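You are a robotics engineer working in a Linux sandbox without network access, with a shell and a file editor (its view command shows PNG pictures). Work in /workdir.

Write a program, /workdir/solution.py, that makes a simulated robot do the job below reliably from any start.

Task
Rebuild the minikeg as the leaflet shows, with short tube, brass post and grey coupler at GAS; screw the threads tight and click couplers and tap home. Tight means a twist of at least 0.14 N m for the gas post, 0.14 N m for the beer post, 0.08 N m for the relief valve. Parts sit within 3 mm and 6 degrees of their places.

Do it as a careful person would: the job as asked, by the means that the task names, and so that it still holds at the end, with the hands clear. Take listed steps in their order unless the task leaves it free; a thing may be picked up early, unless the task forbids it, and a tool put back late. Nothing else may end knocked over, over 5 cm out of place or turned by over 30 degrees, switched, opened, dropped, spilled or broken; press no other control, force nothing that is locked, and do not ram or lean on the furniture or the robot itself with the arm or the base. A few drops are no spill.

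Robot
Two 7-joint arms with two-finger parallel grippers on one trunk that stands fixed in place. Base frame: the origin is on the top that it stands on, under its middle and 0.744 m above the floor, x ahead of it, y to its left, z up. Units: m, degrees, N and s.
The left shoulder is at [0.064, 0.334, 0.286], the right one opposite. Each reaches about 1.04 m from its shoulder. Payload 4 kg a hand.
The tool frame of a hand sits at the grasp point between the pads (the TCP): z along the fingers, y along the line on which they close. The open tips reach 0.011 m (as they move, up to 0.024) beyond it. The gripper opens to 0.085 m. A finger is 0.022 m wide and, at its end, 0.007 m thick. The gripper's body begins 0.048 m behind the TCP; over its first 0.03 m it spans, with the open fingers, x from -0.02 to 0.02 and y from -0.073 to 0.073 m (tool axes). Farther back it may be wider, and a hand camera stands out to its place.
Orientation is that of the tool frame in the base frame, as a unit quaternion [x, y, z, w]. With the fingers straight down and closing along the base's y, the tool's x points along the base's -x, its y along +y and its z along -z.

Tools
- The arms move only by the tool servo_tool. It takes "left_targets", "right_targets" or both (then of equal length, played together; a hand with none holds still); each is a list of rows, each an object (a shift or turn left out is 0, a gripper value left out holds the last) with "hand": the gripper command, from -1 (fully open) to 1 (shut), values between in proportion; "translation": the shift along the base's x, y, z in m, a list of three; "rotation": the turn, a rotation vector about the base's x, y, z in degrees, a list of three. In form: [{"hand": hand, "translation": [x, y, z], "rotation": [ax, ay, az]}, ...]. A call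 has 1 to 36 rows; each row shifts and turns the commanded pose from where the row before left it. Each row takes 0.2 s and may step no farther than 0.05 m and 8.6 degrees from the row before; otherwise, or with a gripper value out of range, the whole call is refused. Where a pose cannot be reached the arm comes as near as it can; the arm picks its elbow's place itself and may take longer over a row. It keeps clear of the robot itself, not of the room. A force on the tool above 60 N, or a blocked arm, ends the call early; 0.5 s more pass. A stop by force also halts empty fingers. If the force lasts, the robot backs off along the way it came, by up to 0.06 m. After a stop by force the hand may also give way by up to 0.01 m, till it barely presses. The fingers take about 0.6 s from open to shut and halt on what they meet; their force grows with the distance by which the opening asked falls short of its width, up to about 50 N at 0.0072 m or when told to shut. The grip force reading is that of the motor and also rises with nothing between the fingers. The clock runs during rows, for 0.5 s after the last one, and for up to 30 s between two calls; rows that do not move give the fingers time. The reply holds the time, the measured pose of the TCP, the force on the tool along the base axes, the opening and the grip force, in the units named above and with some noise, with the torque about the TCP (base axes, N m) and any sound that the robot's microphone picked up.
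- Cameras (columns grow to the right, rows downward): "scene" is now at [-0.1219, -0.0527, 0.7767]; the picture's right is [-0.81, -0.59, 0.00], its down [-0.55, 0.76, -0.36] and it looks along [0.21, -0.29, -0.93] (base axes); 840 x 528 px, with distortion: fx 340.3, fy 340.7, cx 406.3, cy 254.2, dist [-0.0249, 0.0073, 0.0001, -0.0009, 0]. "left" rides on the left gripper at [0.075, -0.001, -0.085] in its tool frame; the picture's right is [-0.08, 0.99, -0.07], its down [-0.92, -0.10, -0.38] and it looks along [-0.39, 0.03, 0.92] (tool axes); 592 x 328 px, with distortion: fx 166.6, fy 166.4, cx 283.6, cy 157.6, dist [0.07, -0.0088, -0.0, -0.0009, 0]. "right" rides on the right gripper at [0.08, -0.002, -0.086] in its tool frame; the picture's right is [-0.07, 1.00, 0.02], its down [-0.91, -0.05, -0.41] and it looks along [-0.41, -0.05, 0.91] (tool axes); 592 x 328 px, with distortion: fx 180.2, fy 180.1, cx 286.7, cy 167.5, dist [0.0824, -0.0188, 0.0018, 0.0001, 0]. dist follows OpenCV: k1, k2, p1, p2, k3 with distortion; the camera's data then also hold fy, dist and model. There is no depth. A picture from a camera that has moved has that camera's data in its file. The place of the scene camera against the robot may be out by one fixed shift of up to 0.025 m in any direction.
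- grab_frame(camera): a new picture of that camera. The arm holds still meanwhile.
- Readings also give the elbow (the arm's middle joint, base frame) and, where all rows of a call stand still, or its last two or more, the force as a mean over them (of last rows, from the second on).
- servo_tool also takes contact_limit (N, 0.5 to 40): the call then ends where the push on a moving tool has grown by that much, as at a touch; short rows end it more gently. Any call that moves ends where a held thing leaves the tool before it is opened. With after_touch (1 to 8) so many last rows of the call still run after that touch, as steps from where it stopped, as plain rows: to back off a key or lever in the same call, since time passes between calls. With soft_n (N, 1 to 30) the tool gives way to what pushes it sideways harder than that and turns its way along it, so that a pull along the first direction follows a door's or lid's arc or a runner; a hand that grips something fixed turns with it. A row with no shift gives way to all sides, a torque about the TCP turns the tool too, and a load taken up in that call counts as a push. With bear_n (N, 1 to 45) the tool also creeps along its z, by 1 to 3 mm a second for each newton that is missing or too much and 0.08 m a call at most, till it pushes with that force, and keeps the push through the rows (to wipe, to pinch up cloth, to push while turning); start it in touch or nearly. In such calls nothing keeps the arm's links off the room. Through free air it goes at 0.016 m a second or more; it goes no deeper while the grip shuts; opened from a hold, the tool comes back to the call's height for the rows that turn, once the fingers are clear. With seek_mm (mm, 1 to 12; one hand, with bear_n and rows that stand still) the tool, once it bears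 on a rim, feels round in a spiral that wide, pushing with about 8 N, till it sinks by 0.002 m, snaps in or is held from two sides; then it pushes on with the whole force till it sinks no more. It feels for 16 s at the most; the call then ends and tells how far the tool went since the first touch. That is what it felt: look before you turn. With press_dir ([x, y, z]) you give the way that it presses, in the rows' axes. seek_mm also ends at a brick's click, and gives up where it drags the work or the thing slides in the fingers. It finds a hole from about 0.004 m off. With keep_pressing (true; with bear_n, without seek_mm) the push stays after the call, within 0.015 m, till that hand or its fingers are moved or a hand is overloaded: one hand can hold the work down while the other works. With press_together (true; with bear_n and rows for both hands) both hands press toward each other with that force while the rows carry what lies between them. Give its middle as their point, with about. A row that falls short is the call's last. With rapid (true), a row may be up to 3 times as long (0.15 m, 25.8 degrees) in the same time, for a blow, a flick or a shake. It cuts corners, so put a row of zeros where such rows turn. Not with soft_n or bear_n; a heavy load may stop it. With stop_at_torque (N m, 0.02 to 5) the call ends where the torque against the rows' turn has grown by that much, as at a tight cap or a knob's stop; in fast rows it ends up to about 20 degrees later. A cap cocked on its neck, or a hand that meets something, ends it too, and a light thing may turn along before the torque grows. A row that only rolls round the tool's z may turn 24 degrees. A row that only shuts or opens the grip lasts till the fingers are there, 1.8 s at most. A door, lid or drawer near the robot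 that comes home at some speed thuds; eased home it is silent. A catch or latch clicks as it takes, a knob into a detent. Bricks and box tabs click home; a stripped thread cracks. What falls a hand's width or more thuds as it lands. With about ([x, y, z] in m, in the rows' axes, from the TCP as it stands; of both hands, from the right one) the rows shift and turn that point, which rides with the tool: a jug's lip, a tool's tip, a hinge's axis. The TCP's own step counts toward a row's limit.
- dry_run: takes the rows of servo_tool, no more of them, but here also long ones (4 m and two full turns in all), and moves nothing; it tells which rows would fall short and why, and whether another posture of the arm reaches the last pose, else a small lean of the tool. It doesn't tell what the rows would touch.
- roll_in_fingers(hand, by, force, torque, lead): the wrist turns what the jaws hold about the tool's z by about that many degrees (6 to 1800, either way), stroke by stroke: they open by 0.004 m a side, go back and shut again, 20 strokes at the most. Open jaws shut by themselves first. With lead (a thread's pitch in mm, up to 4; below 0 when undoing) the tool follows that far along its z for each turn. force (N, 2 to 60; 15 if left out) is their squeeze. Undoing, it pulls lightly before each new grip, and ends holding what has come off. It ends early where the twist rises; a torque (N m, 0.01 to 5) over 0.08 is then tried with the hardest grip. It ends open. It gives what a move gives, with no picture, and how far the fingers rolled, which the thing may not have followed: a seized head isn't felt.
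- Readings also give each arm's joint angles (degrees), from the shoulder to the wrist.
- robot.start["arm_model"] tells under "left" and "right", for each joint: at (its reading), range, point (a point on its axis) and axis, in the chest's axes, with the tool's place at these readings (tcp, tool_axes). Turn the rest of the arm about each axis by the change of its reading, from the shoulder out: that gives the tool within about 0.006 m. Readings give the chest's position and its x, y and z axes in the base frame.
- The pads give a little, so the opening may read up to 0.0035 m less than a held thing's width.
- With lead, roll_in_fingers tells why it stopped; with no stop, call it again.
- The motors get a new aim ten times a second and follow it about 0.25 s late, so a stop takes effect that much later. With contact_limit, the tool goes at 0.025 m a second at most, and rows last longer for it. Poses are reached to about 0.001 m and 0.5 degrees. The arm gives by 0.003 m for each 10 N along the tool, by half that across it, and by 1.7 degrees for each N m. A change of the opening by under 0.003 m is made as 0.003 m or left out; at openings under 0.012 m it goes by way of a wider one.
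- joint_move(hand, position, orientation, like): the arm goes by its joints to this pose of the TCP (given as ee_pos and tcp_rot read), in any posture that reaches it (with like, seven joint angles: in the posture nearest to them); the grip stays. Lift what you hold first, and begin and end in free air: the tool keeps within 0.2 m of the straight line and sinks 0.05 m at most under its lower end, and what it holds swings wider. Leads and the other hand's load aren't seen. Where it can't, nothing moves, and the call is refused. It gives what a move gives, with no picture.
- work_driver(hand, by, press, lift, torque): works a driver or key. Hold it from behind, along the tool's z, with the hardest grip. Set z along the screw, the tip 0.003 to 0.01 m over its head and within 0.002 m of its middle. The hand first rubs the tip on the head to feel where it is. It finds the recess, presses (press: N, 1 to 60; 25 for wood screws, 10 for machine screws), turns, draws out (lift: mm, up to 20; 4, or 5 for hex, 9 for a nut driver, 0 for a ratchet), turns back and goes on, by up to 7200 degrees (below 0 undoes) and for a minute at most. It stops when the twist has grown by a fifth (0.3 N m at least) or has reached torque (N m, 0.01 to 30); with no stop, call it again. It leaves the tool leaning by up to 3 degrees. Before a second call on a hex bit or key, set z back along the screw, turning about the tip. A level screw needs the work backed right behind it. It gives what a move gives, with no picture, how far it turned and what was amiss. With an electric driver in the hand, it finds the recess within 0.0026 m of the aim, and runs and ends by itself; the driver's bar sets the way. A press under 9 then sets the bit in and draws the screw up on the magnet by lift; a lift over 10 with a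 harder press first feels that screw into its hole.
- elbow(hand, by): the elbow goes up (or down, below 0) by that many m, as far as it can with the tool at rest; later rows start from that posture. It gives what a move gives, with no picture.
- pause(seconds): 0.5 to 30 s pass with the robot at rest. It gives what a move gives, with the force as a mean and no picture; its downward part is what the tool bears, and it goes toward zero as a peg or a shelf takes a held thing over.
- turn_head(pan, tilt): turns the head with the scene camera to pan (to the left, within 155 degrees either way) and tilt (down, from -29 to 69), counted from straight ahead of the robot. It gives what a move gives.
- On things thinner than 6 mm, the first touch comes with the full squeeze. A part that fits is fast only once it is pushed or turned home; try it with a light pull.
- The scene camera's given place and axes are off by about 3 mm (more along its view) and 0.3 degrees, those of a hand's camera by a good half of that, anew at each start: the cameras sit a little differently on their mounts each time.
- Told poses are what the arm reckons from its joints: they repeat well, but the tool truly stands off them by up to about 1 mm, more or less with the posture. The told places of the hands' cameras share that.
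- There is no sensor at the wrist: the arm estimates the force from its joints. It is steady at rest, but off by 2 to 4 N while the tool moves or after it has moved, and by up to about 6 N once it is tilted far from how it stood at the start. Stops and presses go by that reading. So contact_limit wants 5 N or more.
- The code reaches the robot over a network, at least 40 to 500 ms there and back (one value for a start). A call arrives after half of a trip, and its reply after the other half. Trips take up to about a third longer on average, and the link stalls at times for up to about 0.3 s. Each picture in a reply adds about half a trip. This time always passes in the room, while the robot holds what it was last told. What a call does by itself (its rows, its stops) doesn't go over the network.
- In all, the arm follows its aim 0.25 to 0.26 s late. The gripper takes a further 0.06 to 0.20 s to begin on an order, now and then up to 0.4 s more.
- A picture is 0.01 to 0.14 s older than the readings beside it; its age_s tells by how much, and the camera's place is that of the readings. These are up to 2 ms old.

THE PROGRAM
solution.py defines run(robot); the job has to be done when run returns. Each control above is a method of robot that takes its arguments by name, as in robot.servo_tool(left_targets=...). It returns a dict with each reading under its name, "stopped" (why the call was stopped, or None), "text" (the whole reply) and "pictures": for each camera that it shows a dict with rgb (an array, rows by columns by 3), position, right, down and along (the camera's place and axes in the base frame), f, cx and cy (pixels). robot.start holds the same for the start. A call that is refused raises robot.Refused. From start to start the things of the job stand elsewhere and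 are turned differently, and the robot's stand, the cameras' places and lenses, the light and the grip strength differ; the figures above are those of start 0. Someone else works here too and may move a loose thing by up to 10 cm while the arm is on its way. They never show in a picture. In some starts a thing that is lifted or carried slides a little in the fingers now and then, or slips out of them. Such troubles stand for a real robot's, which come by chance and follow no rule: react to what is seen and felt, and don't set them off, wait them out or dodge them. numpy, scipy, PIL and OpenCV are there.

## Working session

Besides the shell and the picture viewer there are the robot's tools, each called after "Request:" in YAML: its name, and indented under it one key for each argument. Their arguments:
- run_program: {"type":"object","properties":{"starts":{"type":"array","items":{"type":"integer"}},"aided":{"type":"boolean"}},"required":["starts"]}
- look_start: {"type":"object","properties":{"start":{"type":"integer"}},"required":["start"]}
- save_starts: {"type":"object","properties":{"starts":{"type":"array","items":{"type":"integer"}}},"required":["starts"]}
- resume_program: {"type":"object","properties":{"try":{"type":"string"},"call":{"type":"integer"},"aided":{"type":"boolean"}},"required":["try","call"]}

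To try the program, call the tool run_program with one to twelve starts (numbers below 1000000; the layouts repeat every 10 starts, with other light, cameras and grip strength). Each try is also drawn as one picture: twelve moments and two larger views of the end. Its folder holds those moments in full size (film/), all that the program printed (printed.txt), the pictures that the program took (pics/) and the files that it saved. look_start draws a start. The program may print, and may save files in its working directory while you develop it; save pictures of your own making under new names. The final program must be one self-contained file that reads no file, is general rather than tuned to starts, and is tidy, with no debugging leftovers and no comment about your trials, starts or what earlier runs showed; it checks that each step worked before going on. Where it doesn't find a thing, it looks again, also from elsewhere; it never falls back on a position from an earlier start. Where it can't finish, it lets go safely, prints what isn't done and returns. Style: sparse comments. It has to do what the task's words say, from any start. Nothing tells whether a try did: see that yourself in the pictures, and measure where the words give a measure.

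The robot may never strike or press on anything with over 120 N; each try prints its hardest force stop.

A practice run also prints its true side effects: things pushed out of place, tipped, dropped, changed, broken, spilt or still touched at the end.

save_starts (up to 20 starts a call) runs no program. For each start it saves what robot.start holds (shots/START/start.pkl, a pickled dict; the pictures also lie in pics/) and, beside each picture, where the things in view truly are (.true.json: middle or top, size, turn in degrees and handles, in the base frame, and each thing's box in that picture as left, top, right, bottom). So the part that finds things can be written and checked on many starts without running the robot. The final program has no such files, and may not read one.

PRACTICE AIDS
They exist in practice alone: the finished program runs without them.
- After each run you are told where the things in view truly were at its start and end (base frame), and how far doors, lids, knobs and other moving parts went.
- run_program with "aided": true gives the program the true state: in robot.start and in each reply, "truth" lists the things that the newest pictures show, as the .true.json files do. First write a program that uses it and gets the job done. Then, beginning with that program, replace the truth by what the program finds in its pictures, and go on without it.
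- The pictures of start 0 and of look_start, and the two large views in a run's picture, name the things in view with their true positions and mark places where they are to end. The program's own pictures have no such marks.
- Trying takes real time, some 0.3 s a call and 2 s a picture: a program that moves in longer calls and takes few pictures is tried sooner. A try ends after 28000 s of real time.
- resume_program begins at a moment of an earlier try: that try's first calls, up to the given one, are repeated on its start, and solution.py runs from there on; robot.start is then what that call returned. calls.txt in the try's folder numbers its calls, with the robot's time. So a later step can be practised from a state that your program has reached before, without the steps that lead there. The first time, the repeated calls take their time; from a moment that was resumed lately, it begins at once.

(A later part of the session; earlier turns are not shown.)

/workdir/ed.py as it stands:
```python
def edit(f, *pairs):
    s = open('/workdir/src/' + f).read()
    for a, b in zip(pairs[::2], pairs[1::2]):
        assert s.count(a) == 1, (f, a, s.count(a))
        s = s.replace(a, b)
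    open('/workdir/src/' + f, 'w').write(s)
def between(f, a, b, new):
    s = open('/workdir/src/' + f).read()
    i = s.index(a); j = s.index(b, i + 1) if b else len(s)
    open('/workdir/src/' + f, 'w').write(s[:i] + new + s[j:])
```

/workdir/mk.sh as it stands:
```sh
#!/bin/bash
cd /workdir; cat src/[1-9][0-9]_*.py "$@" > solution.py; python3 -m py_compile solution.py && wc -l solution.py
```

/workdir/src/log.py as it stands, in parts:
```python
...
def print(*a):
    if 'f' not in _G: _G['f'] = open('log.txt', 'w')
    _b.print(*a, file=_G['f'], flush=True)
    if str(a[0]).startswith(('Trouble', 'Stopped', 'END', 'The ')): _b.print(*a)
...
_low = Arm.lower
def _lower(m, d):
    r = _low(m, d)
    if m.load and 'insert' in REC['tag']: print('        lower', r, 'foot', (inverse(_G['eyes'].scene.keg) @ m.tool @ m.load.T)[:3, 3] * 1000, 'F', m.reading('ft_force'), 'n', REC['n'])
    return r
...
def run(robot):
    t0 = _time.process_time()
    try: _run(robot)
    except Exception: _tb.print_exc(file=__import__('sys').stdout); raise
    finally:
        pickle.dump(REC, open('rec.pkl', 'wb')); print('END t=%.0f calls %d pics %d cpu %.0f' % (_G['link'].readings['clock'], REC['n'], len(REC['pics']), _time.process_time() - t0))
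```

Request:
run_program:
  starts: [43,44,48,49,45,47]
  aided: true

```text
start 43: the program crashed; ended at 624 s after 306 calls; force stops 0; side effects: hb relief is still touched; picture: runs/022_start43/film.png
truly, at the start (base frame, m): party minikeg middle [0.22, -0.076, 0.077], turned -103.0 degrees; short dip tube middle [0.138, 0.267, 0.021], turned -143.0 degrees; poppet middle [0.162, 0.225, 0.005], turned 93.0 degrees; long dip tube middle [0.221, -0.327, 0.067], turned -170.0 degrees; poppet middle [0.251, -0.381, 0.053], turned 23.0 degrees; gas post middle [0.034, 0.098, 0.012], turned -1.0 degrees; gas coupler middle [0.012, 0.212, 0.012], turned -31.0 degrees; beer post middle [0.007, -0.158, 0.012], turned -6.0 degrees; beer coupler middle [0.133, -0.262, 0.015], turned -6.0 degrees; relief valve middle [0.189, 0.086, 0.009], turned -126.0 degrees; keg tap middle [0.263, -0.445, 0.061], turned -61.0 degrees; leaflet middle [0.487, 0.192, 0.132], turned -90.0 degrees; high oak block middle [0.251, -0.381, 0.019], turned -61.0 degrees
truly, at the end (base frame, m): party minikeg middle [0.22, -0.076, 0.077], turned -103.0 degrees; short dip tube middle [0.138, 0.267, 0.021], turned -143.0 degrees; poppet middle [0.162, 0.225, 0.005], turned 93.0 degrees; long dip tube middle [0.221, -0.327, 0.067], turned -170.0 degrees; poppet middle [0.251, -0.381, 0.053], turned 23.0 degrees; gas post middle [0.034, 0.098, 0.012], turned -1.0 degrees; gas coupler middle [0.012, 0.212, 0.012], turned -31.0 degrees; beer post middle [0.007, -0.158, 0.012], turned -6.0 degrees; beer coupler middle [0.133, -0.262, 0.015], turned -6.0 degrees; relief valve middle [0.189, -0.069, 0.172], turned -125.0 degrees; keg tap middle [0.263, -0.445,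 0.061], turned -61.0 degrees; low oak block middle [0.24, 0.185, 0.009], turned -95.0 degrees; high oak block middle [0.251, -0.381, 0.019], turned -61.0 degrees; leaflet middle [0.487, 0.192, 0.132], turned -90.0 degrees
line_up(arm, seat)) for _ in range(2)):
           ~~~^^^^^^^^^^^^^^^^^^^^^^^^^^^^^^^^^^^^^^^^^^^^^^^^^^^^^^^^^^^^^^^^^^^
  File "solution.py", line 1974, in <genexpr>
    if not any(self.insert(arm, seat, self.line_up(arm, seat)) for _ in range(2)):
               ~~~~~~~~~~~^^^^^^^^^^^^^^^^^^^^^^^^^^^^^^^^^^^^
  File "solution.py", line 2155, in g
    try: r = f(self, *a, **k)
             ~^^^^^^^^^^^^^^^
  File "solution.py", line 2027, in insert
    arm.lower((over - seat.rim + entry) * MM, 3 * MM if seat.kind in PUSH_FITS else LIGHT_GIVE)
    ~~~~~~~~~^^^^^^^^^^^^^^^^^^^^^^^^^^^^^^^^^^^^^^^^^^^^^^^^^^^^^^^^^^^^^^^^^^^^^^^^^^^^^^^^^^
TypeError: _lower() takes 2 positional arguments but 3 were given
END t=624 calls 306 pics 73 cpu 115
Traceback (most recent call last):
  File "solution.py", line 2212, in run
    try: _run(robot)
         ~~~~^^^^^^^
  File "solution.py", line 2103, in run
    assembly.complete()
    ~~~~~~~~~~~~~~~~~^^
  File "solution.py", line 1895, in complete
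    self.advance(seat)
    ~~~~~~~~~~~~^^^^^^
  File "solution.py", line 2155, in g
    try: r = f(self, *a, **k)
             ~^^^^^^^^^^^^^^^
  File "solution.py", line 1912, in advance
    return self.set_down(move.way.arm, move.places) if move.places else self.fit(move.way.arm, seat)
                                                                        ~~~~~~~~^^^^^^^^^^^^^^^^^^^^
  File "solution.py", line 2155, in g
    try: r = f(self, *a, **k)
             ~^^^^^^^^^^^^^^^
  File "solution.py", line 1974, in fit
    if not any(self.insert(arm, seat, self.line_up(arm, seat)) for _ in range(2)):
           ~~~^^^^^^^^^^^^^^^^^^^^^^^^^^^^^^^^^^^^^^^^^^^^^^^^^^^^^^^^^^^^^^^^^^^
  File "solution.py", line 1974, in <genexpr>
    if not any(self.insert(arm, seat, self.line_up(arm, seat)) for _ in range(2)):
               ~~~~~~~~~~~^^^^^^^^^^^^^^^^^^^^^^^^^^^^^^^^^^^^
  File "solution.py", line 2155, in g
    try: r = f(self, *a, **k)
             ~^^^^^^^^^^^^^^^
  File "solution.py", line 2027, in insert
    arm.lower((over - seat.rim + entry) * MM, 3 * MM if seat.kind in PUSH_FITS else LIGHT_GIVE)
    ~~~~~~~~~^^^^^^^^^^^^^^^^^^^^^^^^^^^^^^^^^^^^^^^^^^^^^^^^^^^^^^^^^^^^^^^^^^^^^^^^^^^^^^^^^^
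TypeError: _lower() takes 2 positional arguments but 3 were given

start 44: the program crashed; ended at 511 s after 223 calls; force stops 0; side effects: hb relief is still touched; picture: runs/022_start44/film.png
truly, at the start (base frame, m): party minikeg middle [0.276, -0.274, 0.073], turned -146.0 degrees; short dip tube middle [0.043, -0.439, 0.018], turned 72.0 degrees; poppet middle [0.407, -0.655, 0.016], turned 46.0 degrees; long dip tube middle [0.223, -0.08, 0.063], turned -140.0 degrees; poppet middle [0.214, -0.019, 0.049], turned -127.0 degrees; gas post middle [0.334, -0.049, 0.009], turned 22.0 degrees; gas coupler middle [0.288, -0.459, 0.009], turned -175.0 degrees; beer post middle [0.403, -0.465, 0.009], turned -64.0 degrees; beer coupler middle [0.182, 0.114, 0.011], turned 117.0 degrees; relief valve middle [0.441, -0.543, 0.006], turned -101.0 degrees; keg tap middle [0.225, 0.045, 0.057], turned 99.0 degrees; low oak block middle [0.212, -0.61, 0.006], turned 147.0 degrees
truly, at the end (base frame, m): party minikeg middle [0.276, -0.274, 0.073], turned -146.0 degrees; short dip tube middle [0.043, -0.439, 0.018], turned 72.0 degrees; poppet middle [0.407, -0.655, 0.016], turned 46.0 degrees; long dip tube middle [0.223, -0.08, 0.063], turned -140.0 degrees; poppet middle [0.214, -0.019, 0.049], turned -127.0 degrees; gas post middle [0.334, -0.049, 0.009], turned 22.0 degrees; gas coupler middle [0.288, -0.459, 0.009], turned -175.0 degrees; beer post middle [0.396, -0.388, 0.009], turned -51.0 degrees; beer coupler middle [0.182, 0.114, 0.011], turned 117.0 degrees; relief valve middle [0.258, -0.247, 0.168], turned -4.0 degrees; keg tap middle [0.225, 0.045, 0.057], turned 99.0 degrees; high oak block middle [0.214, -0.019,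 0.016], turned 99.0 degrees; low oak block middle [0.212, -0.61, 0.006], turned 147.0 degrees; leaflet middle [-0.03, -0.688, 0.128], turned 87.0 degrees
line_up(arm, seat)) for _ in range(2)):
           ~~~^^^^^^^^^^^^^^^^^^^^^^^^^^^^^^^^^^^^^^^^^^^^^^^^^^^^^^^^^^^^^^^^^^^
  File "solution.py", line 1974, in <genexpr>
    if not any(self.insert(arm, seat, self.line_up(arm, seat)) for _ in range(2)):
               ~~~~~~~~~~~^^^^^^^^^^^^^^^^^^^^^^^^^^^^^^^^^^^^
  File "solution.py", line 2155, in g
    try: r = f(self, *a, **k)
             ~^^^^^^^^^^^^^^^
  File "solution.py", line 2027, in insert
    arm.lower((over - seat.rim + entry) * MM, 3 * MM if seat.kind in PUSH_FITS else LIGHT_GIVE)
    ~~~~~~~~~^^^^^^^^^^^^^^^^^^^^^^^^^^^^^^^^^^^^^^^^^^^^^^^^^^^^^^^^^^^^^^^^^^^^^^^^^^^^^^^^^^
TypeError: _lower() takes 2 positional arguments but 3 were given
END t=511 calls 223 pics 62 cpu 104
Traceback (most recent call last):
  File "solution.py", line 2212, in run
    try: _run(robot)
         ~~~~^^^^^^^
  File "solution.py", line 2103, in run
    assembly.complete()
    ~~~~~~~~~~~~~~~~~^^
  File "solution.py", line 1895, in complete
    self.advance(seat)
    ~~~~~~~~~~~~^^^^^^
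  File "solution.py", line 2155, in g
    try: r = f(self, *a, **k)
             ~^^^^^^^^^^^^^^^
  File "solution.py", line 1912, in advance
    return self.set_down(move.way.arm, move.places) if move.places else self.fit(move.way.arm, seat)
                                                                        ~~~~~~~~^^^^^^^^^^^^^^^^^^^^
  File "solution.py", line 2155, in g
    try: r = f(self, *a, **k)
             ~^^^^^^^^^^^^^^^
  File "solution.py", line 1974, in fit
    if not any(self.insert(arm, seat, self.line_up(arm, seat)) for _ in range(2)):
           ~~~^^^^^^^^^^^^^^^^^^^^^^^^^^^^^^^^^^^^^^^^^^^^^^^^^^^^^^^^^^^^^^^^^^^
  File "solution.py", line 1974, in <genexpr>
    if not any(self.insert(arm, seat, self.line_up(arm, seat)) for _ in range(2)):
               ~~~~~~~~~~~^^^^^^^^^^^^^^^^^^^^^^^^^^^^^^^^^^^^
  File "solution.py", line 2155, in g
    try: r = f(self, *a, **k)
             ~^^^^^^^^^^^^^^^
  File "solution.py", line 2027, in insert
    arm.lower((over - seat.rim + entry) * MM, 3 * MM if seat.kind in PUSH_FITS else LIGHT_GIVE)
    ~~~~~~~~~^^^^^^^^^^^^^^^^^^^^^^^^^^^^^^^^^^^^^^^^^^^^^^^^^^^^^^^^^^^^^^^^^^^^^^^^^^^^^^^^^^
TypeError: _lower() takes 2 positional arguments but 3 were given

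start 48: the program crashed; ended at 448 s after 204 calls; force stops 0; side effects: hb relief is still touched; picture: runs/022_start48/film.png
truly, at the start (base frame, m): party minikeg middle [0.29, -0.29, 0.075], turned -22.0 degrees; short dip tube middle [0.194, -0.517, 0.019], turned 28.0 degrees; poppet middle [0.336, -0.583, 0.018], turned 178.0 degrees; long dip tube middle [0.226, -0.065, 0.065], turned -52.0 degrees; poppet middle [0.223, -0.003, 0.051], turned 152.0 degrees; gas post middle [0.465, -0.489, 0.01], turned -64.0 degrees; gas coupler middle [0.392, -0.602, 0.01], turned 79.0 degrees; beer post middle [0.373, -0.003, 0.01], turned -40.0 degrees; beer coupler middle [0.354, 0.113, 0.013], turned -35.0 degrees; relief valve middle [0.465, -0.605, 0.007], turned -47.0 degrees; keg tap middle [0.239, 0.06, 0.059], turned 94.0 degrees; low oak block middle [0.26, -0.588, 0.007], turned 85.0 degrees
truly, at the end (base frame, m): party minikeg middle [0.29, -0.29, 0.075], turned -22.0 degrees; short dip tube middle [0.194, -0.517, 0.019], turned 28.0 degrees; poppet middle [0.336, -0.583, 0.018], turned 178.0 degrees; long dip tube middle [0.226, -0.065, 0.065], turned -52.0 degrees; poppet middle [0.223, -0.003, 0.051], turned 152.0 degrees; gas post middle [0.465, -0.489, 0.01], turned -64.0 degrees; gas coupler middle [0.392, -0.602, 0.01], turned 79.0 degrees; beer post middle [0.373, -0.003, 0.01], turned -40.0 degrees; beer coupler middle [0.354, 0.113, 0.013], turned -35.0 degrees; relief valve middle [0.278, -0.319, 0.17], turned 9.0 degrees; keg tap middle [0.239, 0.06, 0.059], turned 94.0 degrees; low oak block middle [0.26, -0.588, 0.007], turned 85.0 degrees; leaflet middle [0.05, -0.617, 0.13], turned 94.0 degrees; high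 oak block middle [0.223, -0.003, 0.017], turned 94.0 degrees
.line_up(arm, seat)) for _ in range(2)):
           ~~~^^^^^^^^^^^^^^^^^^^^^^^^^^^^^^^^^^^^^^^^^^^^^^^^^^^^^^^^^^^^^^^^^^^
  File "solution.py", line 1974, in <genexpr>
    if not any(self.insert(arm, seat, self.line_up(arm, seat)) for _ in range(2)):
               ~~~~~~~~~~~^^^^^^^^^^^^^^^^^^^^^^^^^^^^^^^^^^^^
  File "solution.py", line 2155, in g
    try: r = f(self, *a, **k)
             ~^^^^^^^^^^^^^^^
  File "solution.py", line 2027, in insert
    arm.lower((over - seat.rim + entry) * MM, 3 * MM if seat.kind in PUSH_FITS else LIGHT_GIVE)
    ~~~~~~~~~^^^^^^^^^^^^^^^^^^^^^^^^^^^^^^^^^^^^^^^^^^^^^^^^^^^^^^^^^^^^^^^^^^^^^^^^^^^^^^^^^^
TypeError: _lower() takes 2 positional arguments but 3 were given
END t=447 calls 204 pics 52 cpu 95
Traceback (most recent call last):
  File "solution.py", line 2212, in run
    try: _run(robot)
         ~~~~^^^^^^^
  File "solution.py", line 2103, in run
    assembly.complete()
    ~~~~~~~~~~~~~~~~~^^
  File "solution.py", line 1895, in complete
    self.advance(seat)
    ~~~~~~~~~~~~^^^^^^
  File "solution.py", line 2155, in g
    try: r = f(self, *a, **k)
             ~^^^^^^^^^^^^^^^
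  File "solution.py", line 1912, in advance
    return self.set_down(move.way.arm, move.places) if move.places else self.fit(move.way.arm, seat)
                                                                        ~~~~~~~~^^^^^^^^^^^^^^^^^^^^
  File "solution.py", line 2155, in g
    try: r = f(self, *a, **k)
             ~^^^^^^^^^^^^^^^
  File "solution.py", line 1974, in fit
    if not any(self.insert(arm, seat, self.line_up(arm, seat)) for _ in range(2)):
           ~~~^^^^^^^^^^^^^^^^^^^^^^^^^^^^^^^^^^^^^^^^^^^^^^^^^^^^^^^^^^^^^^^^^^^
  File "solution.py", line 1974, in <genexpr>
    if not any(self.insert(arm, seat, self.line_up(arm, seat)) for _ in range(2)):
               ~~~~~~~~~~~^^^^^^^^^^^^^^^^^^^^^^^^^^^^^^^^^^^^
  File "solution.py", line 2155, in g
    try: r = f(self, *a, **k)
             ~^^^^^^^^^^^^^^^
  File "solution.py", line 2027, in insert
    arm.lower((over - seat.rim + entry) * MM, 3 * MM if seat.kind in PUSH_FITS else LIGHT_GIVE)
    ~~~~~~~~~^^^^^^^^^^^^^^^^^^^^^^^^^^^^^^^^^^^^^^^^^^^^^^^^^^^^^^^^^^^^^^^^^^^^^^^^^^^^^^^^^^
TypeError: _lower() takes 2 positional arguments but 3 were given

start 49: the program crashed; ended at 427 s after 206 calls; force stops 0; side effects: hb relief is still touched; picture: runs/022_start49/film.png
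truly, at the start (base frame, m): party minikeg middle [0.299, -0.28, 0.073], turned 57.0 degrees; short dip tube middle [0.177, -0.537, 0.017], turned -176.0 degrees; poppet middle [0.268, -0.66, 0.016], turned -53.0 degrees; long dip tube middle [0.223, -0.04, 0.063], turned 2.0 degrees; poppet middle [0.199, 0.016, 0.049], turned 169.0 degrees; gas post middle [0.38, 0.026, 0.008], turned 52.0 degrees; gas coupler middle [0.463, -0.592, 0.008], turned -171.0 degrees; beer post middle [0.422, -0.066, 0.008], turned -23.0 degrees; beer coupler middle [0.407, -0.475, 0.011], turned -131.0 degrees; relief valve middle [0.481, -0.478, 0.005], turned -171.0 degrees; keg tap middle [0.192, 0.081, 0.057], turned 113.0 degrees; low oak block middle [0.307, -0.525, 0.025], turned 79.0 degrees
truly, at the end (base frame, m): party minikeg middle [0.299, -0.28, 0.073], turned 57.0 degrees; short dip tube middle [0.177, -0.537, 0.017], turned -176.0 degrees; poppet middle [0.268, -0.66, 0.016], turned -53.0 degrees; long dip tube middle [0.223, -0.04, 0.063], turned 2.0 degrees; poppet middle [0.199, 0.016, 0.049], turned 169.0 degrees; gas post middle [0.38, 0.026, 0.008], turned 52.0 degrees; gas coupler middle [0.463, -0.592, 0.008], turned -171.0 degrees; beer post middle [0.422, -0.066, 0.008], turned -23.0 degrees; beer coupler middle [0.407, -0.475, 0.011], turned -131.0 degrees; relief valve middle [0.326, -0.297, 0.167], turned -86.0 degrees; keg tap middle [0.192, 0.081, 0.057], turned 113.0 degrees; low oak block middle [0.307, -0.525, 0.025], turned 79.0 degrees; high oak block middle [0.199, 0.016, 0.015], turned 113.0 degrees
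.line_up(arm, seat)) for _ in range(2)):
           ~~~^^^^^^^^^^^^^^^^^^^^^^^^^^^^^^^^^^^^^^^^^^^^^^^^^^^^^^^^^^^^^^^^^^^
  File "solution.py", line 1974, in <genexpr>
    if not any(self.insert(arm, seat, self.line_up(arm, seat)) for _ in range(2)):
               ~~~~~~~~~~~^^^^^^^^^^^^^^^^^^^^^^^^^^^^^^^^^^^^
  File "solution.py", line 2155, in g
    try: r = f(self, *a, **k)
             ~^^^^^^^^^^^^^^^
  File "solution.py", line 2027, in insert
    arm.lower((over - seat.rim + entry) * MM, 3 * MM if seat.kind in PUSH_FITS else LIGHT_GIVE)
    ~~~~~~~~~^^^^^^^^^^^^^^^^^^^^^^^^^^^^^^^^^^^^^^^^^^^^^^^^^^^^^^^^^^^^^^^^^^^^^^^^^^^^^^^^^^
TypeError: _lower() takes 2 positional arguments but 3 were given
END t=427 calls 206 pics 55 cpu 85
Traceback (most recent call last):
  File "solution.py", line 2212, in run
    try: _run(robot)
         ~~~~^^^^^^^
  File "solution.py", line 2103, in run
    assembly.complete()
    ~~~~~~~~~~~~~~~~~^^
  File "solution.py", line 1895, in complete
    self.advance(seat)
    ~~~~~~~~~~~~^^^^^^
  File "solution.py", line 2155, in g
    try: r = f(self, *a, **k)
             ~^^^^^^^^^^^^^^^
  File "solution.py", line 1912, in advance
    return self.set_down(move.way.arm, move.places) if move.places else self.fit(move.way.arm, seat)
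                                                                        ~~~~~~~~^^^^^^^^^^^^^^^^^^^^
  File "solution.py", line 2155, in g
    try: r = f(self, *a, **k)
             ~^^^^^^^^^^^^^^^
  File "solution.py", line 1974, in fit
    if not any(self.insert(arm, seat, self.line_up(arm, seat)) for _ in range(2)):
           ~~~^^^^^^^^^^^^^^^^^^^^^^^^^^^^^^^^^^^^^^^^^^^^^^^^^^^^^^^^^^^^^^^^^^^
  File "solution.py", line 1974, in <genexpr>
    if not any(self.insert(arm, seat, self.line_up(arm, seat)) for _ in range(2)):
               ~~~~~~~~~~~^^^^^^^^^^^^^^^^^^^^^^^^^^^^^^^^^^^^
  File "solution.py", line 2155, in g
    try: r = f(self, *a, **k)
             ~^^^^^^^^^^^^^^^
  File "solution.py", line 2027, in insert
    arm.lower((over - seat.rim + entry) * MM, 3 * MM if seat.kind in PUSH_FITS else LIGHT_GIVE)
    ~~~~~~~~~^^^^^^^^^^^^^^^^^^^^^^^^^^^^^^^^^^^^^^^^^^^^^^^^^^^^^^^^^^^^^^^^^^^^^^^^^^^^^^^^^^
TypeError: _lower() takes 2 positional arguments but 3 were given

start 45: the program crashed; ended at 573 s after 254 calls; force stops 0; side effects: hb relief is still touched; picture: runs/022_start45/film.png
truly, at the start (base frame, m): party minikeg middle [0.219, -0.206, 0.076], turned 87.0 degrees; short dip tube middle [0.299, -0.376, 0.02], turned 5.0 degrees; poppet middle [0.181, -0.62, 0.018], turned -155.0 degrees; long dip tube middle [0.171, 0.007, 0.065], turned 41.0 degrees; poppet middle [0.198, 0.063, 0.051], turned 38.0 degrees; gas post middle [0.364, 0.074, 0.011], turned 61.0 degrees; gas coupler middle [0.364, -0.454, 0.011], turned -118.0 degrees; beer post middle [0.385, -0.076, 0.011], turned 95.0 degrees; beer coupler middle [0.397, -0.319, 0.014], turned -111.0 degrees; relief valve middle [0.243, -0.364, 0.008],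 turned 58.0 degrees; keg tap middle [0.242, 0.111, 0.059], turned 65.0 degrees
truly, at the end (base frame, m): party minikeg middle [0.219, -0.206, 0.076], turned 87.0 degrees; short dip tube middle [0.299, -0.376, 0.02], turned 5.0 degrees; poppet middle [0.181, -0.62, 0.018], turned -155.0 degrees; long dip tube middle [0.171, 0.007, 0.065], turned 41.0 degrees; poppet middle [0.198, 0.063, 0.051], turned 38.0 degrees; gas post middle [0.364, 0.074, 0.011], turned 61.0 degrees; gas coupler middle [0.364, -0.454, 0.011], turned -118.0 degrees; beer post middle [0.385, -0.076, 0.011], turned 95.0 degrees; beer coupler middle [0.397, -0.319, 0.014], turned -111.0 degrees; relief valve middle [0.251, -0.208, 0.17], turned -98.0 degrees; keg tap middle [0.242, 0.111, 0.059], turned 65.0 degrees; high oak block middle [0.198, 0.063, 0.018], turned 65.0 degrees; low oak block middle [0.096, -0.485, 0.008], turned 41.0 degrees
line_up(arm, seat)) for _ in range(2)):
           ~~~^^^^^^^^^^^^^^^^^^^^^^^^^^^^^^^^^^^^^^^^^^^^^^^^^^^^^^^^^^^^^^^^^^^
  File "solution.py", line 1974, in <genexpr>
    if not any(self.insert(arm, seat, self.line_up(arm, seat)) for _ in range(2)):
               ~~~~~~~~~~~^^^^^^^^^^^^^^^^^^^^^^^^^^^^^^^^^^^^
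  File "solution.py", line 2155, in g
    try: r = f(self, *a, **k)
             ~^^^^^^^^^^^^^^^
  File "solution.py", line 2027, in insert
    arm.lower((over - seat.rim + entry) * MM, 3 * MM if seat.kind in PUSH_FITS else LIGHT_GIVE)
    ~~~~~~~~~^^^^^^^^^^^^^^^^^^^^^^^^^^^^^^^^^^^^^^^^^^^^^^^^^^^^^^^^^^^^^^^^^^^^^^^^^^^^^^^^^^
TypeError: _lower() takes 2 positional arguments but 3 were given
END t=572 calls 254 pics 58 cpu 101
Traceback (most recent call last):
  File "solution.py", line 2212, in run
    try: _run(robot)
         ~~~~^^^^^^^
  File "solution.py", line 2103, in run
    assembly.complete()
    ~~~~~~~~~~~~~~~~~^^
  File "solution.py", line 1895, in complete
    self.advance(seat)
    ~~~~~~~~~~~~^^^^^^
  File "solution.py", line 2155, in g
    try: r = f(self, *a, **k)
             ~^^^^^^^^^^^^^^^
  File "solution.py", line 1912, in advance
    return self.set_down(move.way.arm, move.places) if move.places else self.fit(move.way.arm, seat)
                                                                        ~~~~~~~~^^^^^^^^^^^^^^^^^^^^
  File "solution.py", line 2155, in g
    try: r = f(self, *a, **k)
             ~^^^^^^^^^^^^^^^
  File "solution.py", line 1974, in fit
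    if not any(self.insert(arm, seat, self.line_up(arm, seat)) for _ in range(2)):
           ~~~^^^^^^^^^^^^^^^^^^^^^^^^^^^^^^^^^^^^^^^^^^^^^^^^^^^^^^^^^^^^^^^^^^^
  File "solution.py", line 1974, in <genexpr>
    if not any(self.insert(arm, seat, self.line_up(arm, seat)) for _ in range(2)):
               ~~~~~~~~~~~^^^^^^^^^^^^^^^^^^^^^^^^^^^^^^^^^^^^
  File "solution.py", line 2155, in g
    try: r = f(self, *a, **k)
             ~^^^^^^^^^^^^^^^
  File "solution.py", line 2027, in insert
    arm.lower((over - seat.rim + entry) * MM, 3 * MM if seat.kind in PUSH_FITS else LIGHT_GIVE)
    ~~~~~~~~~^^^^^^^^^^^^^^^^^^^^^^^^^^^^^^^^^^^^^^^^^^^^^^^^^^^^^^^^^^^^^^^^^^^^^^^^^^^^^^^^^^
TypeError: _lower() takes 2 positional arguments but 3 were given

start 47: the program crashed; ended at 507 s after 234 calls; force stops 0; side effects: hb relief is still touched; picture: runs/022_start47/film.png
truly, at the start (base frame, m): party minikeg middle [0.265, -0.3, 0.074], turned -143.0 degrees; short dip tube middle [0.264, -0.664, 0.019], turned 165.0 degrees; poppet middle [0.385, -0.557, 0.017], turned -100.0 degrees; long dip tube middle [0.194, -0.083, 0.064], turned 100.0 degrees; poppet middle [0.181, -0.023, 0.05], turned 79.0 degrees; gas post middle [0.353, 0.056, 0.01], turned -160.0 degrees; gas coupler middle [0.361, -0.617, 0.009], turned -18.0 degrees; beer post middle [0.317, -0.069, 0.01], turned 177.0 degrees; beer coupler middle [0.427, -0.536, 0.012], turned 69.0 degrees; relief valve middle [0.111, -0.475, 0.007], turned 23.0 degrees; keg tap middle [0.187, 0.042, 0.058], turned 102.0 degrees; low oak block middle [0.198, -0.56, 0.007], turned 61.0 degrees; leaflet middle [-0.079, -0.623, 0.129], turned 85.0 degrees
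truly, at the end (base frame, m): party minikeg middle [0.265, -0.3, 0.074], turned -143.0 degrees; short dip tube middle [0.264, -0.664, 0.019], turned 165.0 degrees; poppet middle [0.385, -0.557, 0.017], turned -100.0 degrees; long dip tube middle [0.194, -0.083, 0.064], turned 100.0 degrees; poppet middle [0.181, -0.023, 0.05], turned 79.0 degrees; gas post middle [0.353, 0.056, 0.01], turned -160.0 degrees; gas coupler middle [0.361, -0.617, 0.009], turned -18.0 degrees; beer post middle [0.317, -0.069, 0.01], turned 177.0 degrees; beer coupler middle [0.427, -0.536, 0.012], turned 69.0 degrees; relief valve middle [0.246, -0.274, 0.17], turned -163.0 degrees; keg tap middle [0.187, 0.042, 0.058], turned 102.0 degrees; high oak block middle [0.181, -0.023, 0.017], turned 102.0 degrees; low oak block middle [0.198, -0.56, 0.007], turned 61.0 degrees
.line_up(arm, seat)) for _ in range(2)):
           ~~~^^^^^^^^^^^^^^^^^^^^^^^^^^^^^^^^^^^^^^^^^^^^^^^^^^^^^^^^^^^^^^^^^^^
  File "solution.py", line 1974, in <genexpr>
    if not any(self.insert(arm, seat, self.line_up(arm, seat)) for _ in range(2)):
               ~~~~~~~~~~~^^^^^^^^^^^^^^^^^^^^^^^^^^^^^^^^^^^^
  File "solution.py", line 2155, in g
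    try: r = f(self, *a, **k)
             ~^^^^^^^^^^^^^^^
  File "solution.py", line 2027, in insert
    arm.lower((over - seat.rim + entry) * MM, 3 * MM if seat.kind in PUSH_FITS else LIGHT_GIVE)
    ~~~~~~~~~^^^^^^^^^^^^^^^^^^^^^^^^^^^^^^^^^^^^^^^^^^^^^^^^^^^^^^^^^^^^^^^^^^^^^^^^^^^^^^^^^^
TypeError: _lower() takes 2 positional arguments but 3 were given
END t=507 calls 234 pics 59 cpu 85
Traceback (most recent call last):
  File "solution.py", line 2212, in run
    try: _run(robot)
         ~~~~^^^^^^^
  File "solution.py", line 2103, in run
    assembly.complete()
    ~~~~~~~~~~~~~~~~~^^
  File "solution.py", line 1895, in complete
    self.advance(seat)
    ~~~~~~~~~~~~^^^^^^
  File "solution.py", line 2155, in g
    try: r = f(self, *a, **k)
             ~^^^^^^^^^^^^^^^
  File "solution.py", line 1912, in advance
    return self.set_down(move.way.arm, move.places) if move.places else self.fit(move.way.arm, seat)
                                                                        ~~~~~~~~^^^^^^^^^^^^^^^^^^^^
  File "solution.py", line 2155, in g
    try: r = f(self, *a, **k)
             ~^^^^^^^^^^^^^^^
  File "solution.py", line 1974, in fit
    if not any(self.insert(arm, seat, self.line_up(arm, seat)) for _ in range(2)):
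           ~~~^^^^^^^^^^^^^^^^^^^^^^^^^^^^^^^^^^^^^^^^^^^^^^^^^^^^^^^^^^^^^^^^^^^
  File "solution.py", line 1974, in <genexpr>
    if not any(self.insert(arm, seat, self.line_up(arm, seat)) for _ in range(2)):
               ~~~~~~~~~~~^^^^^^^^^^^^^^^^^^^^^^^^^^^^^^^^^^^^
  File "solution.py", line 2155, in g
    try: r = f(self, *a, **k)
             ~^^^^^^^^^^^^^^^
  File "solution.py", line 2027, in insert
    arm.lower((over - seat.rim + entry) * MM, 3 * MM if seat.kind in PUSH_FITS else LIGHT_GIVE)
    ~~~~~~~~~^^^^^^^^^^^^^^^^^^^^^^^^^^^^^^^^^^^^^^^^^^^^^^^^^^^^^^^^^^^^^^^^^^^^^^^^^^^^^^^^^^
TypeError: _lower() takes 2 positional arguments but 3 were given
```

```bash
cd /workdir; python3 - <<'E'
from ed import *
edit('log.py', "def _lower(m, d):\n    r = _low(m, d)", "def _lower(m, *a):\n    r = _low(m, *a)", "except Exception: _tb.print_exc(file=__import__('sys').stdout); raise", "except Exception as e: print('CRASH', _tb.format_exc()); _b.print('CRASH', repr(e))")
E
./mk.sh src/log.py
```

```text
2215 solution.py
```

Request:
run_program:
  starts: [43,44]
  aided: true

```text
start 43: the program ran to its end; ended at 1815 s after 923 calls; force stops 0; side effects: none; picture: runs/023_start43/film.png
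truly, at the start (base frame, m): party minikeg middle [0.22, -0.076, 0.077], turned -103.0 degrees; short dip tube middle [0.138, 0.267, 0.021], turned -143.0 degrees; poppet middle [0.162, 0.225, 0.005], turned 93.0 degrees; long dip tube middle [0.221, -0.327, 0.067], turned -170.0 degrees; poppet middle [0.251, -0.381, 0.053], turned 23.0 degrees; gas post middle [0.034, 0.098, 0.012], turned -1.0 degrees; gas coupler middle [0.012, 0.212, 0.012], turned -31.0 degrees; beer post middle [0.007, -0.158, 0.012], turned -6.0 degrees; beer coupler middle [0.133, -0.262, 0.015], turned -6.0 degrees; relief valve middle [0.189, 0.086, 0.009], turned -126.0 degrees; keg tap middle [0.263, -0.445, 0.061], turned -61.0 degrees; leaflet middle [0.487, 0.192, 0.132], turned -90.0 degrees; high oak block middle [0.251, -0.381, 0.019], turned -61.0 degrees
truly, at the end (base frame, m): party minikeg middle [0.219, -0.076, 0.077], turned -103.0 degrees; gas post middle [0.232, -0.02, 0.166], turned 170.0 degrees; gas coupler middle [0.242, -0.021, 0.194], turned -101.0 degrees; beer post middle [0.206, -0.133, 0.166], turned -79.0 degrees; beer coupler middle [0.206, -0.132, 0.195], turned -158.0 degrees; relief valve middle [0.188, -0.069, 0.159], turned 2.0 degrees; keg tap middle [0.263, -0.445, 0.061], turned -61.0 degrees; high oak block middle [0.251, -0.381, 0.019], turned -61.0 degrees
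Trouble with the relief valve: it has slipped out of the hand
Trouble with the beer post: the fingers did not close on it
Stopped: the beer coupler does not click home. Not fitted: beer coupler (BEER), tap (BEER)
END t=1815 calls 923 pics 156 cpu 162

start 44: the program ran to its end; ended at 1608 s after 718 calls; force stops 0; side effects: none; picture: runs/023_start44/film.png
truly, at the start (base frame, m): party minikeg middle [0.276, -0.274, 0.073], turned -146.0 degrees; short dip tube middle [0.043, -0.439, 0.018], turned 72.0 degrees; poppet middle [0.407, -0.655, 0.016], turned 46.0 degrees; long dip tube middle [0.223, -0.08, 0.063], turned -140.0 degrees; poppet middle [0.214, -0.019, 0.049], turned -127.0 degrees; gas post middle [0.334, -0.049, 0.009], turned 22.0 degrees; gas coupler middle [0.288, -0.459, 0.009], turned -175.0 degrees; beer post middle [0.403, -0.465, 0.009], turned -64.0 degrees; beer coupler middle [0.182, 0.114, 0.011], turned 117.0 degrees; relief valve middle [0.441, -0.543, 0.006], turned -101.0 degrees; keg tap middle [0.225, 0.045, 0.057], turned 99.0 degrees; low oak block middle [0.212, -0.61, 0.006], turned 147.0 degrees
truly, at the end (base frame, m): party minikeg middle [0.275, -0.273, 0.073], turned -146.0 degrees; short dip tube middle [0.324, -0.241, 0.13], turned -4.0 degrees; gas post middle [0.323, -0.241, 0.163], turned -50.0 degrees; gas coupler middle [0.329, -0.249, 0.19], turned -147.0 degrees; beer post middle [0.227, -0.306, 0.163], turned 174.0 degrees; beer coupler middle [0.227, -0.306, 0.19], turned -132.0 degrees; relief valve middle [0.257, -0.247, 0.155], turned 0.0 degrees; keg tap middle [0.216, -0.289, 0.233], turned -146.0 degrees; low oak block middle [0.212, -0.61, 0.006], turned 147.0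 degrees; leaflet middle [-0.03, -0.688, 0.128], turned 87.0 degrees
END t=1608 calls 718 pics 127 cpu 116
```

```bash
cd /workdir; cp -r runs/023_start* data/; sed -n '/^advance.*beer coupler/,$p' data/023_start43/log.txt | cut -c1-170 | tail -42; sed -n '/^advance/,$p' data/023_start43/log.txt | grep -E "pick t|Trouble|fit ->|lower True|touch|heard" | cut -c1-150
```

```text
advance t=1674 n=804 pic=148 beer coupler BEER
  pick t=1674 n=804 pic=148 beer coupler left slant 64 open 43 q [ 68.  66.   0.  56. -27.  75. -52.]
    confirm t=1693 n=812 pic=148 
      confirm -> moved [-0.1 -0.1 -0. ] true-mine [ 0.4 -1.4 -0.6] tilt 94/94
      load truth beer coupler pic 150 open 28.8 true-mine [0.8 0.9 1. ] tilt 94/94
      sag -> -1.7
  set_down t=1700 n=818 pic=150 
advance t=1718 n=830 pic=150 beer coupler BEER
    examine t=1718 n=830 pic=150 [ 485.5 -191.4    0.1] 0.000 promise 2.00
      examine -> beer coupler [ 485.6 -190.8   21.1] tilt 0 share 0.67 ev 246 true-mine [ 1.4 -0.2 -1.1] tilt 0/0
  pick t=1727 n=836 pic=152 beer coupler left slant 0 open 43 q [ 51.  65.   0.  47.   0.  68. -75.]
    confirm t=1732 n=838 pic=152 
      confirm -> moved [ 0.3  0.6 -0. ] true-mine [ 1.1 -0.7 -1.1] tilt 0/0
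      load truth beer coupler pic 154 open 28.8 true-mine [-0.1  0.6  1.5] tilt 0/0
      sag -> 0.1
  fit t=1739 n=844 pic=154 
      load truth beer coupler pic 155 open 28.8 true-mine [-0.4  1.6  1.4] tilt 0/0
      sag -> -0.3
      load truth beer coupler pic 156 open 28.8 true-mine [-0.4  1.6  1.4] tilt 0/0
      sight_keg True [-1.3  0.2 -0. ] [ 0.   0.  -0.1] 0.60 694
        lower False foot [ 58.   -0.1 182.2] F [-0.7  0.3  0.4] n 857
        lower True foot [ 58.4   0.2 174.6] F [-1.2 -0.7  1.5] n 863
    press t=1755 n=863 pic=156 z 212.5
        pressed give 14.8 z 212.0 F [-2.5  4.5 26.6]
        pressed give 14.6 z 239.3 F [-2.1  5.5 24.8]
        pressed give 14.8 z 239.5 F [-1.5  6.2 24.4]
Stopped: the beer coupler does not click home. Not fitted: beer coupler (BEER), tap (BEER)
recover t=1806 n=919 pic=156 
END t=1815 calls 923 pics 156 cpu 162
  pick t=444 n=196 pic=52 relief valve right slant 90 open 36 q [ 71.  45.   0.  97.  -4.  47. -14.]
  pick t=497 n=224 pic=56 relief valve right slant 60 open 34 q [  4.  48.   0. 103. -23.  56. -22.]
Trouble with the relief valve: it has slipped out of the hand
  pick t=561 n=259 pic=64 relief valve left slant 110 open 34 q [ 50.  69.   0.  43.  21.  62. 102.]
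  pick t=593 n=280 pic=68 relief valve right slant 60 open 34 q [12. 55.  0. 83.  3. 72.  5.]
  pick t=648 n=311 pic=72 relief valve right slant 0 open 34 q [  5.  46.   0.  93.   0.  42. 109.]
        lower True foot [  0.1 -32.3 149.7] F [-0.8  0.3  0.3] n 332
    fit -> true-mine [-0.5 -0.7 -0.1] tilt 0/0
  pick t=818 n=358 pic=77 short tube right slant 15 open 30 q [ 74.  55.   0.  67. -17.  62. -72.]
    fit -> true-mine [ 0.1 -1.4 -1.1] tilt 0/0
  pick t=852 n=385 pic=82 long tube left slant 0 open 30 q [76. 60.  0. 38.  0. 82. 46.]
    fit -> true-mine [ 0.1 -1.5 -0.6] tilt 0/0
  pick t=902 n=420 pic=88 poppet left slant 15 open 20 q [ 76.  60.   0.  53.   4.  53. -14.]
    fit -> true-mine [ 0.5 -0.8 -0.3] tilt 0/0
  pick t=926 n=443 pic=93 poppet right slant 90 open 26 q [ 79.  52.   0.  79.   0.  48. -81.]
    fit -> true-mine [-1.7  0.1 -0.3] tilt 0/0
  pick t=972 n=475 pic=98 gas post right slant 90 open 37 q [93. 51.  0. 86. -2. 64. 87.]
  pick t=1012 n=500 pic=102 gas post right slant 60 open 44 q [ -1.  44.   0. 115. -39.  44. -26.]
  pick t=1053 n=526 pic=106 gas post right slant 0 open 40 q [-11.  36.   0. 121.   0.  24. -16.]
        lower True foot [-58.2   0.  149.3] F [0.5 0.4 2.8] n 547
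    fit -> true-mine [ 0.2 -0.6 -1.1] tilt 0/0
  pick t=1228 n=575 pic=112 beer post left slant 70 open 44 q [ 84.  47.   0.  96. -28.  45. 123.]
  pick t=1272 n=604 pic=116 beer post right slant 60 open 44 q [ 31.  47.   0. 105.  14.  57.  13.]
Trouble with the beer post: the fingers did not close on it
  pick t=1321 n=636 pic=125 beer post right slant 60 open 44 q [20. 51.  0. 94. 18. 62. 21.]
  pick t=1364 n=661 pic=129 beer post right slant 0 open 40 q [ 5. 46.  0. 93.  0. 41. 54.]
        lower True foot [ 58.5  -0.  148.5] F [-2.5 -2.   0.2] n 682
    fit -> true-mine [-0.5 -0.2 -1.1] tilt 0/0
  pick t=1542 n=708 pic=134 gas coupler right slant 104 open 47 q [ 83.  51. -30.  92.  46.  45.  92.]
  pick t=1577 n=732 pic=138 gas coupler right slant 63 open 47 q [  9.  51.   0.  92. -27.  59. -34.]
  pick t=1622 n=757 pic=142 gas coupler right slant 0 open 43 q [ -6.  35.   0. 118.   0.  27.   4.]
        lower True foot [-58.1  -0.2 175.4] F [-1.9 -0.7  2.8] n 784
      [791 servo_tool] heard: snap
    fit -> true-mine [-0.1 -0.4 -0.1] tilt 0/0 yaw -178
  pick t=1674 n=804 pic=148 beer coupler left slant 64 open 43 q [ 68.  66.   0.  56. -27.  75. -52.]
  pick t=1727 n=836 pic=152 beer coupler left slant 0 open 43 q [ 51.  65.   0.  47.   0.  68. -75.]
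        lower True foot [ 58.4   0.2 174.6] F [-1.2 -0.7  1.5] n 863
```

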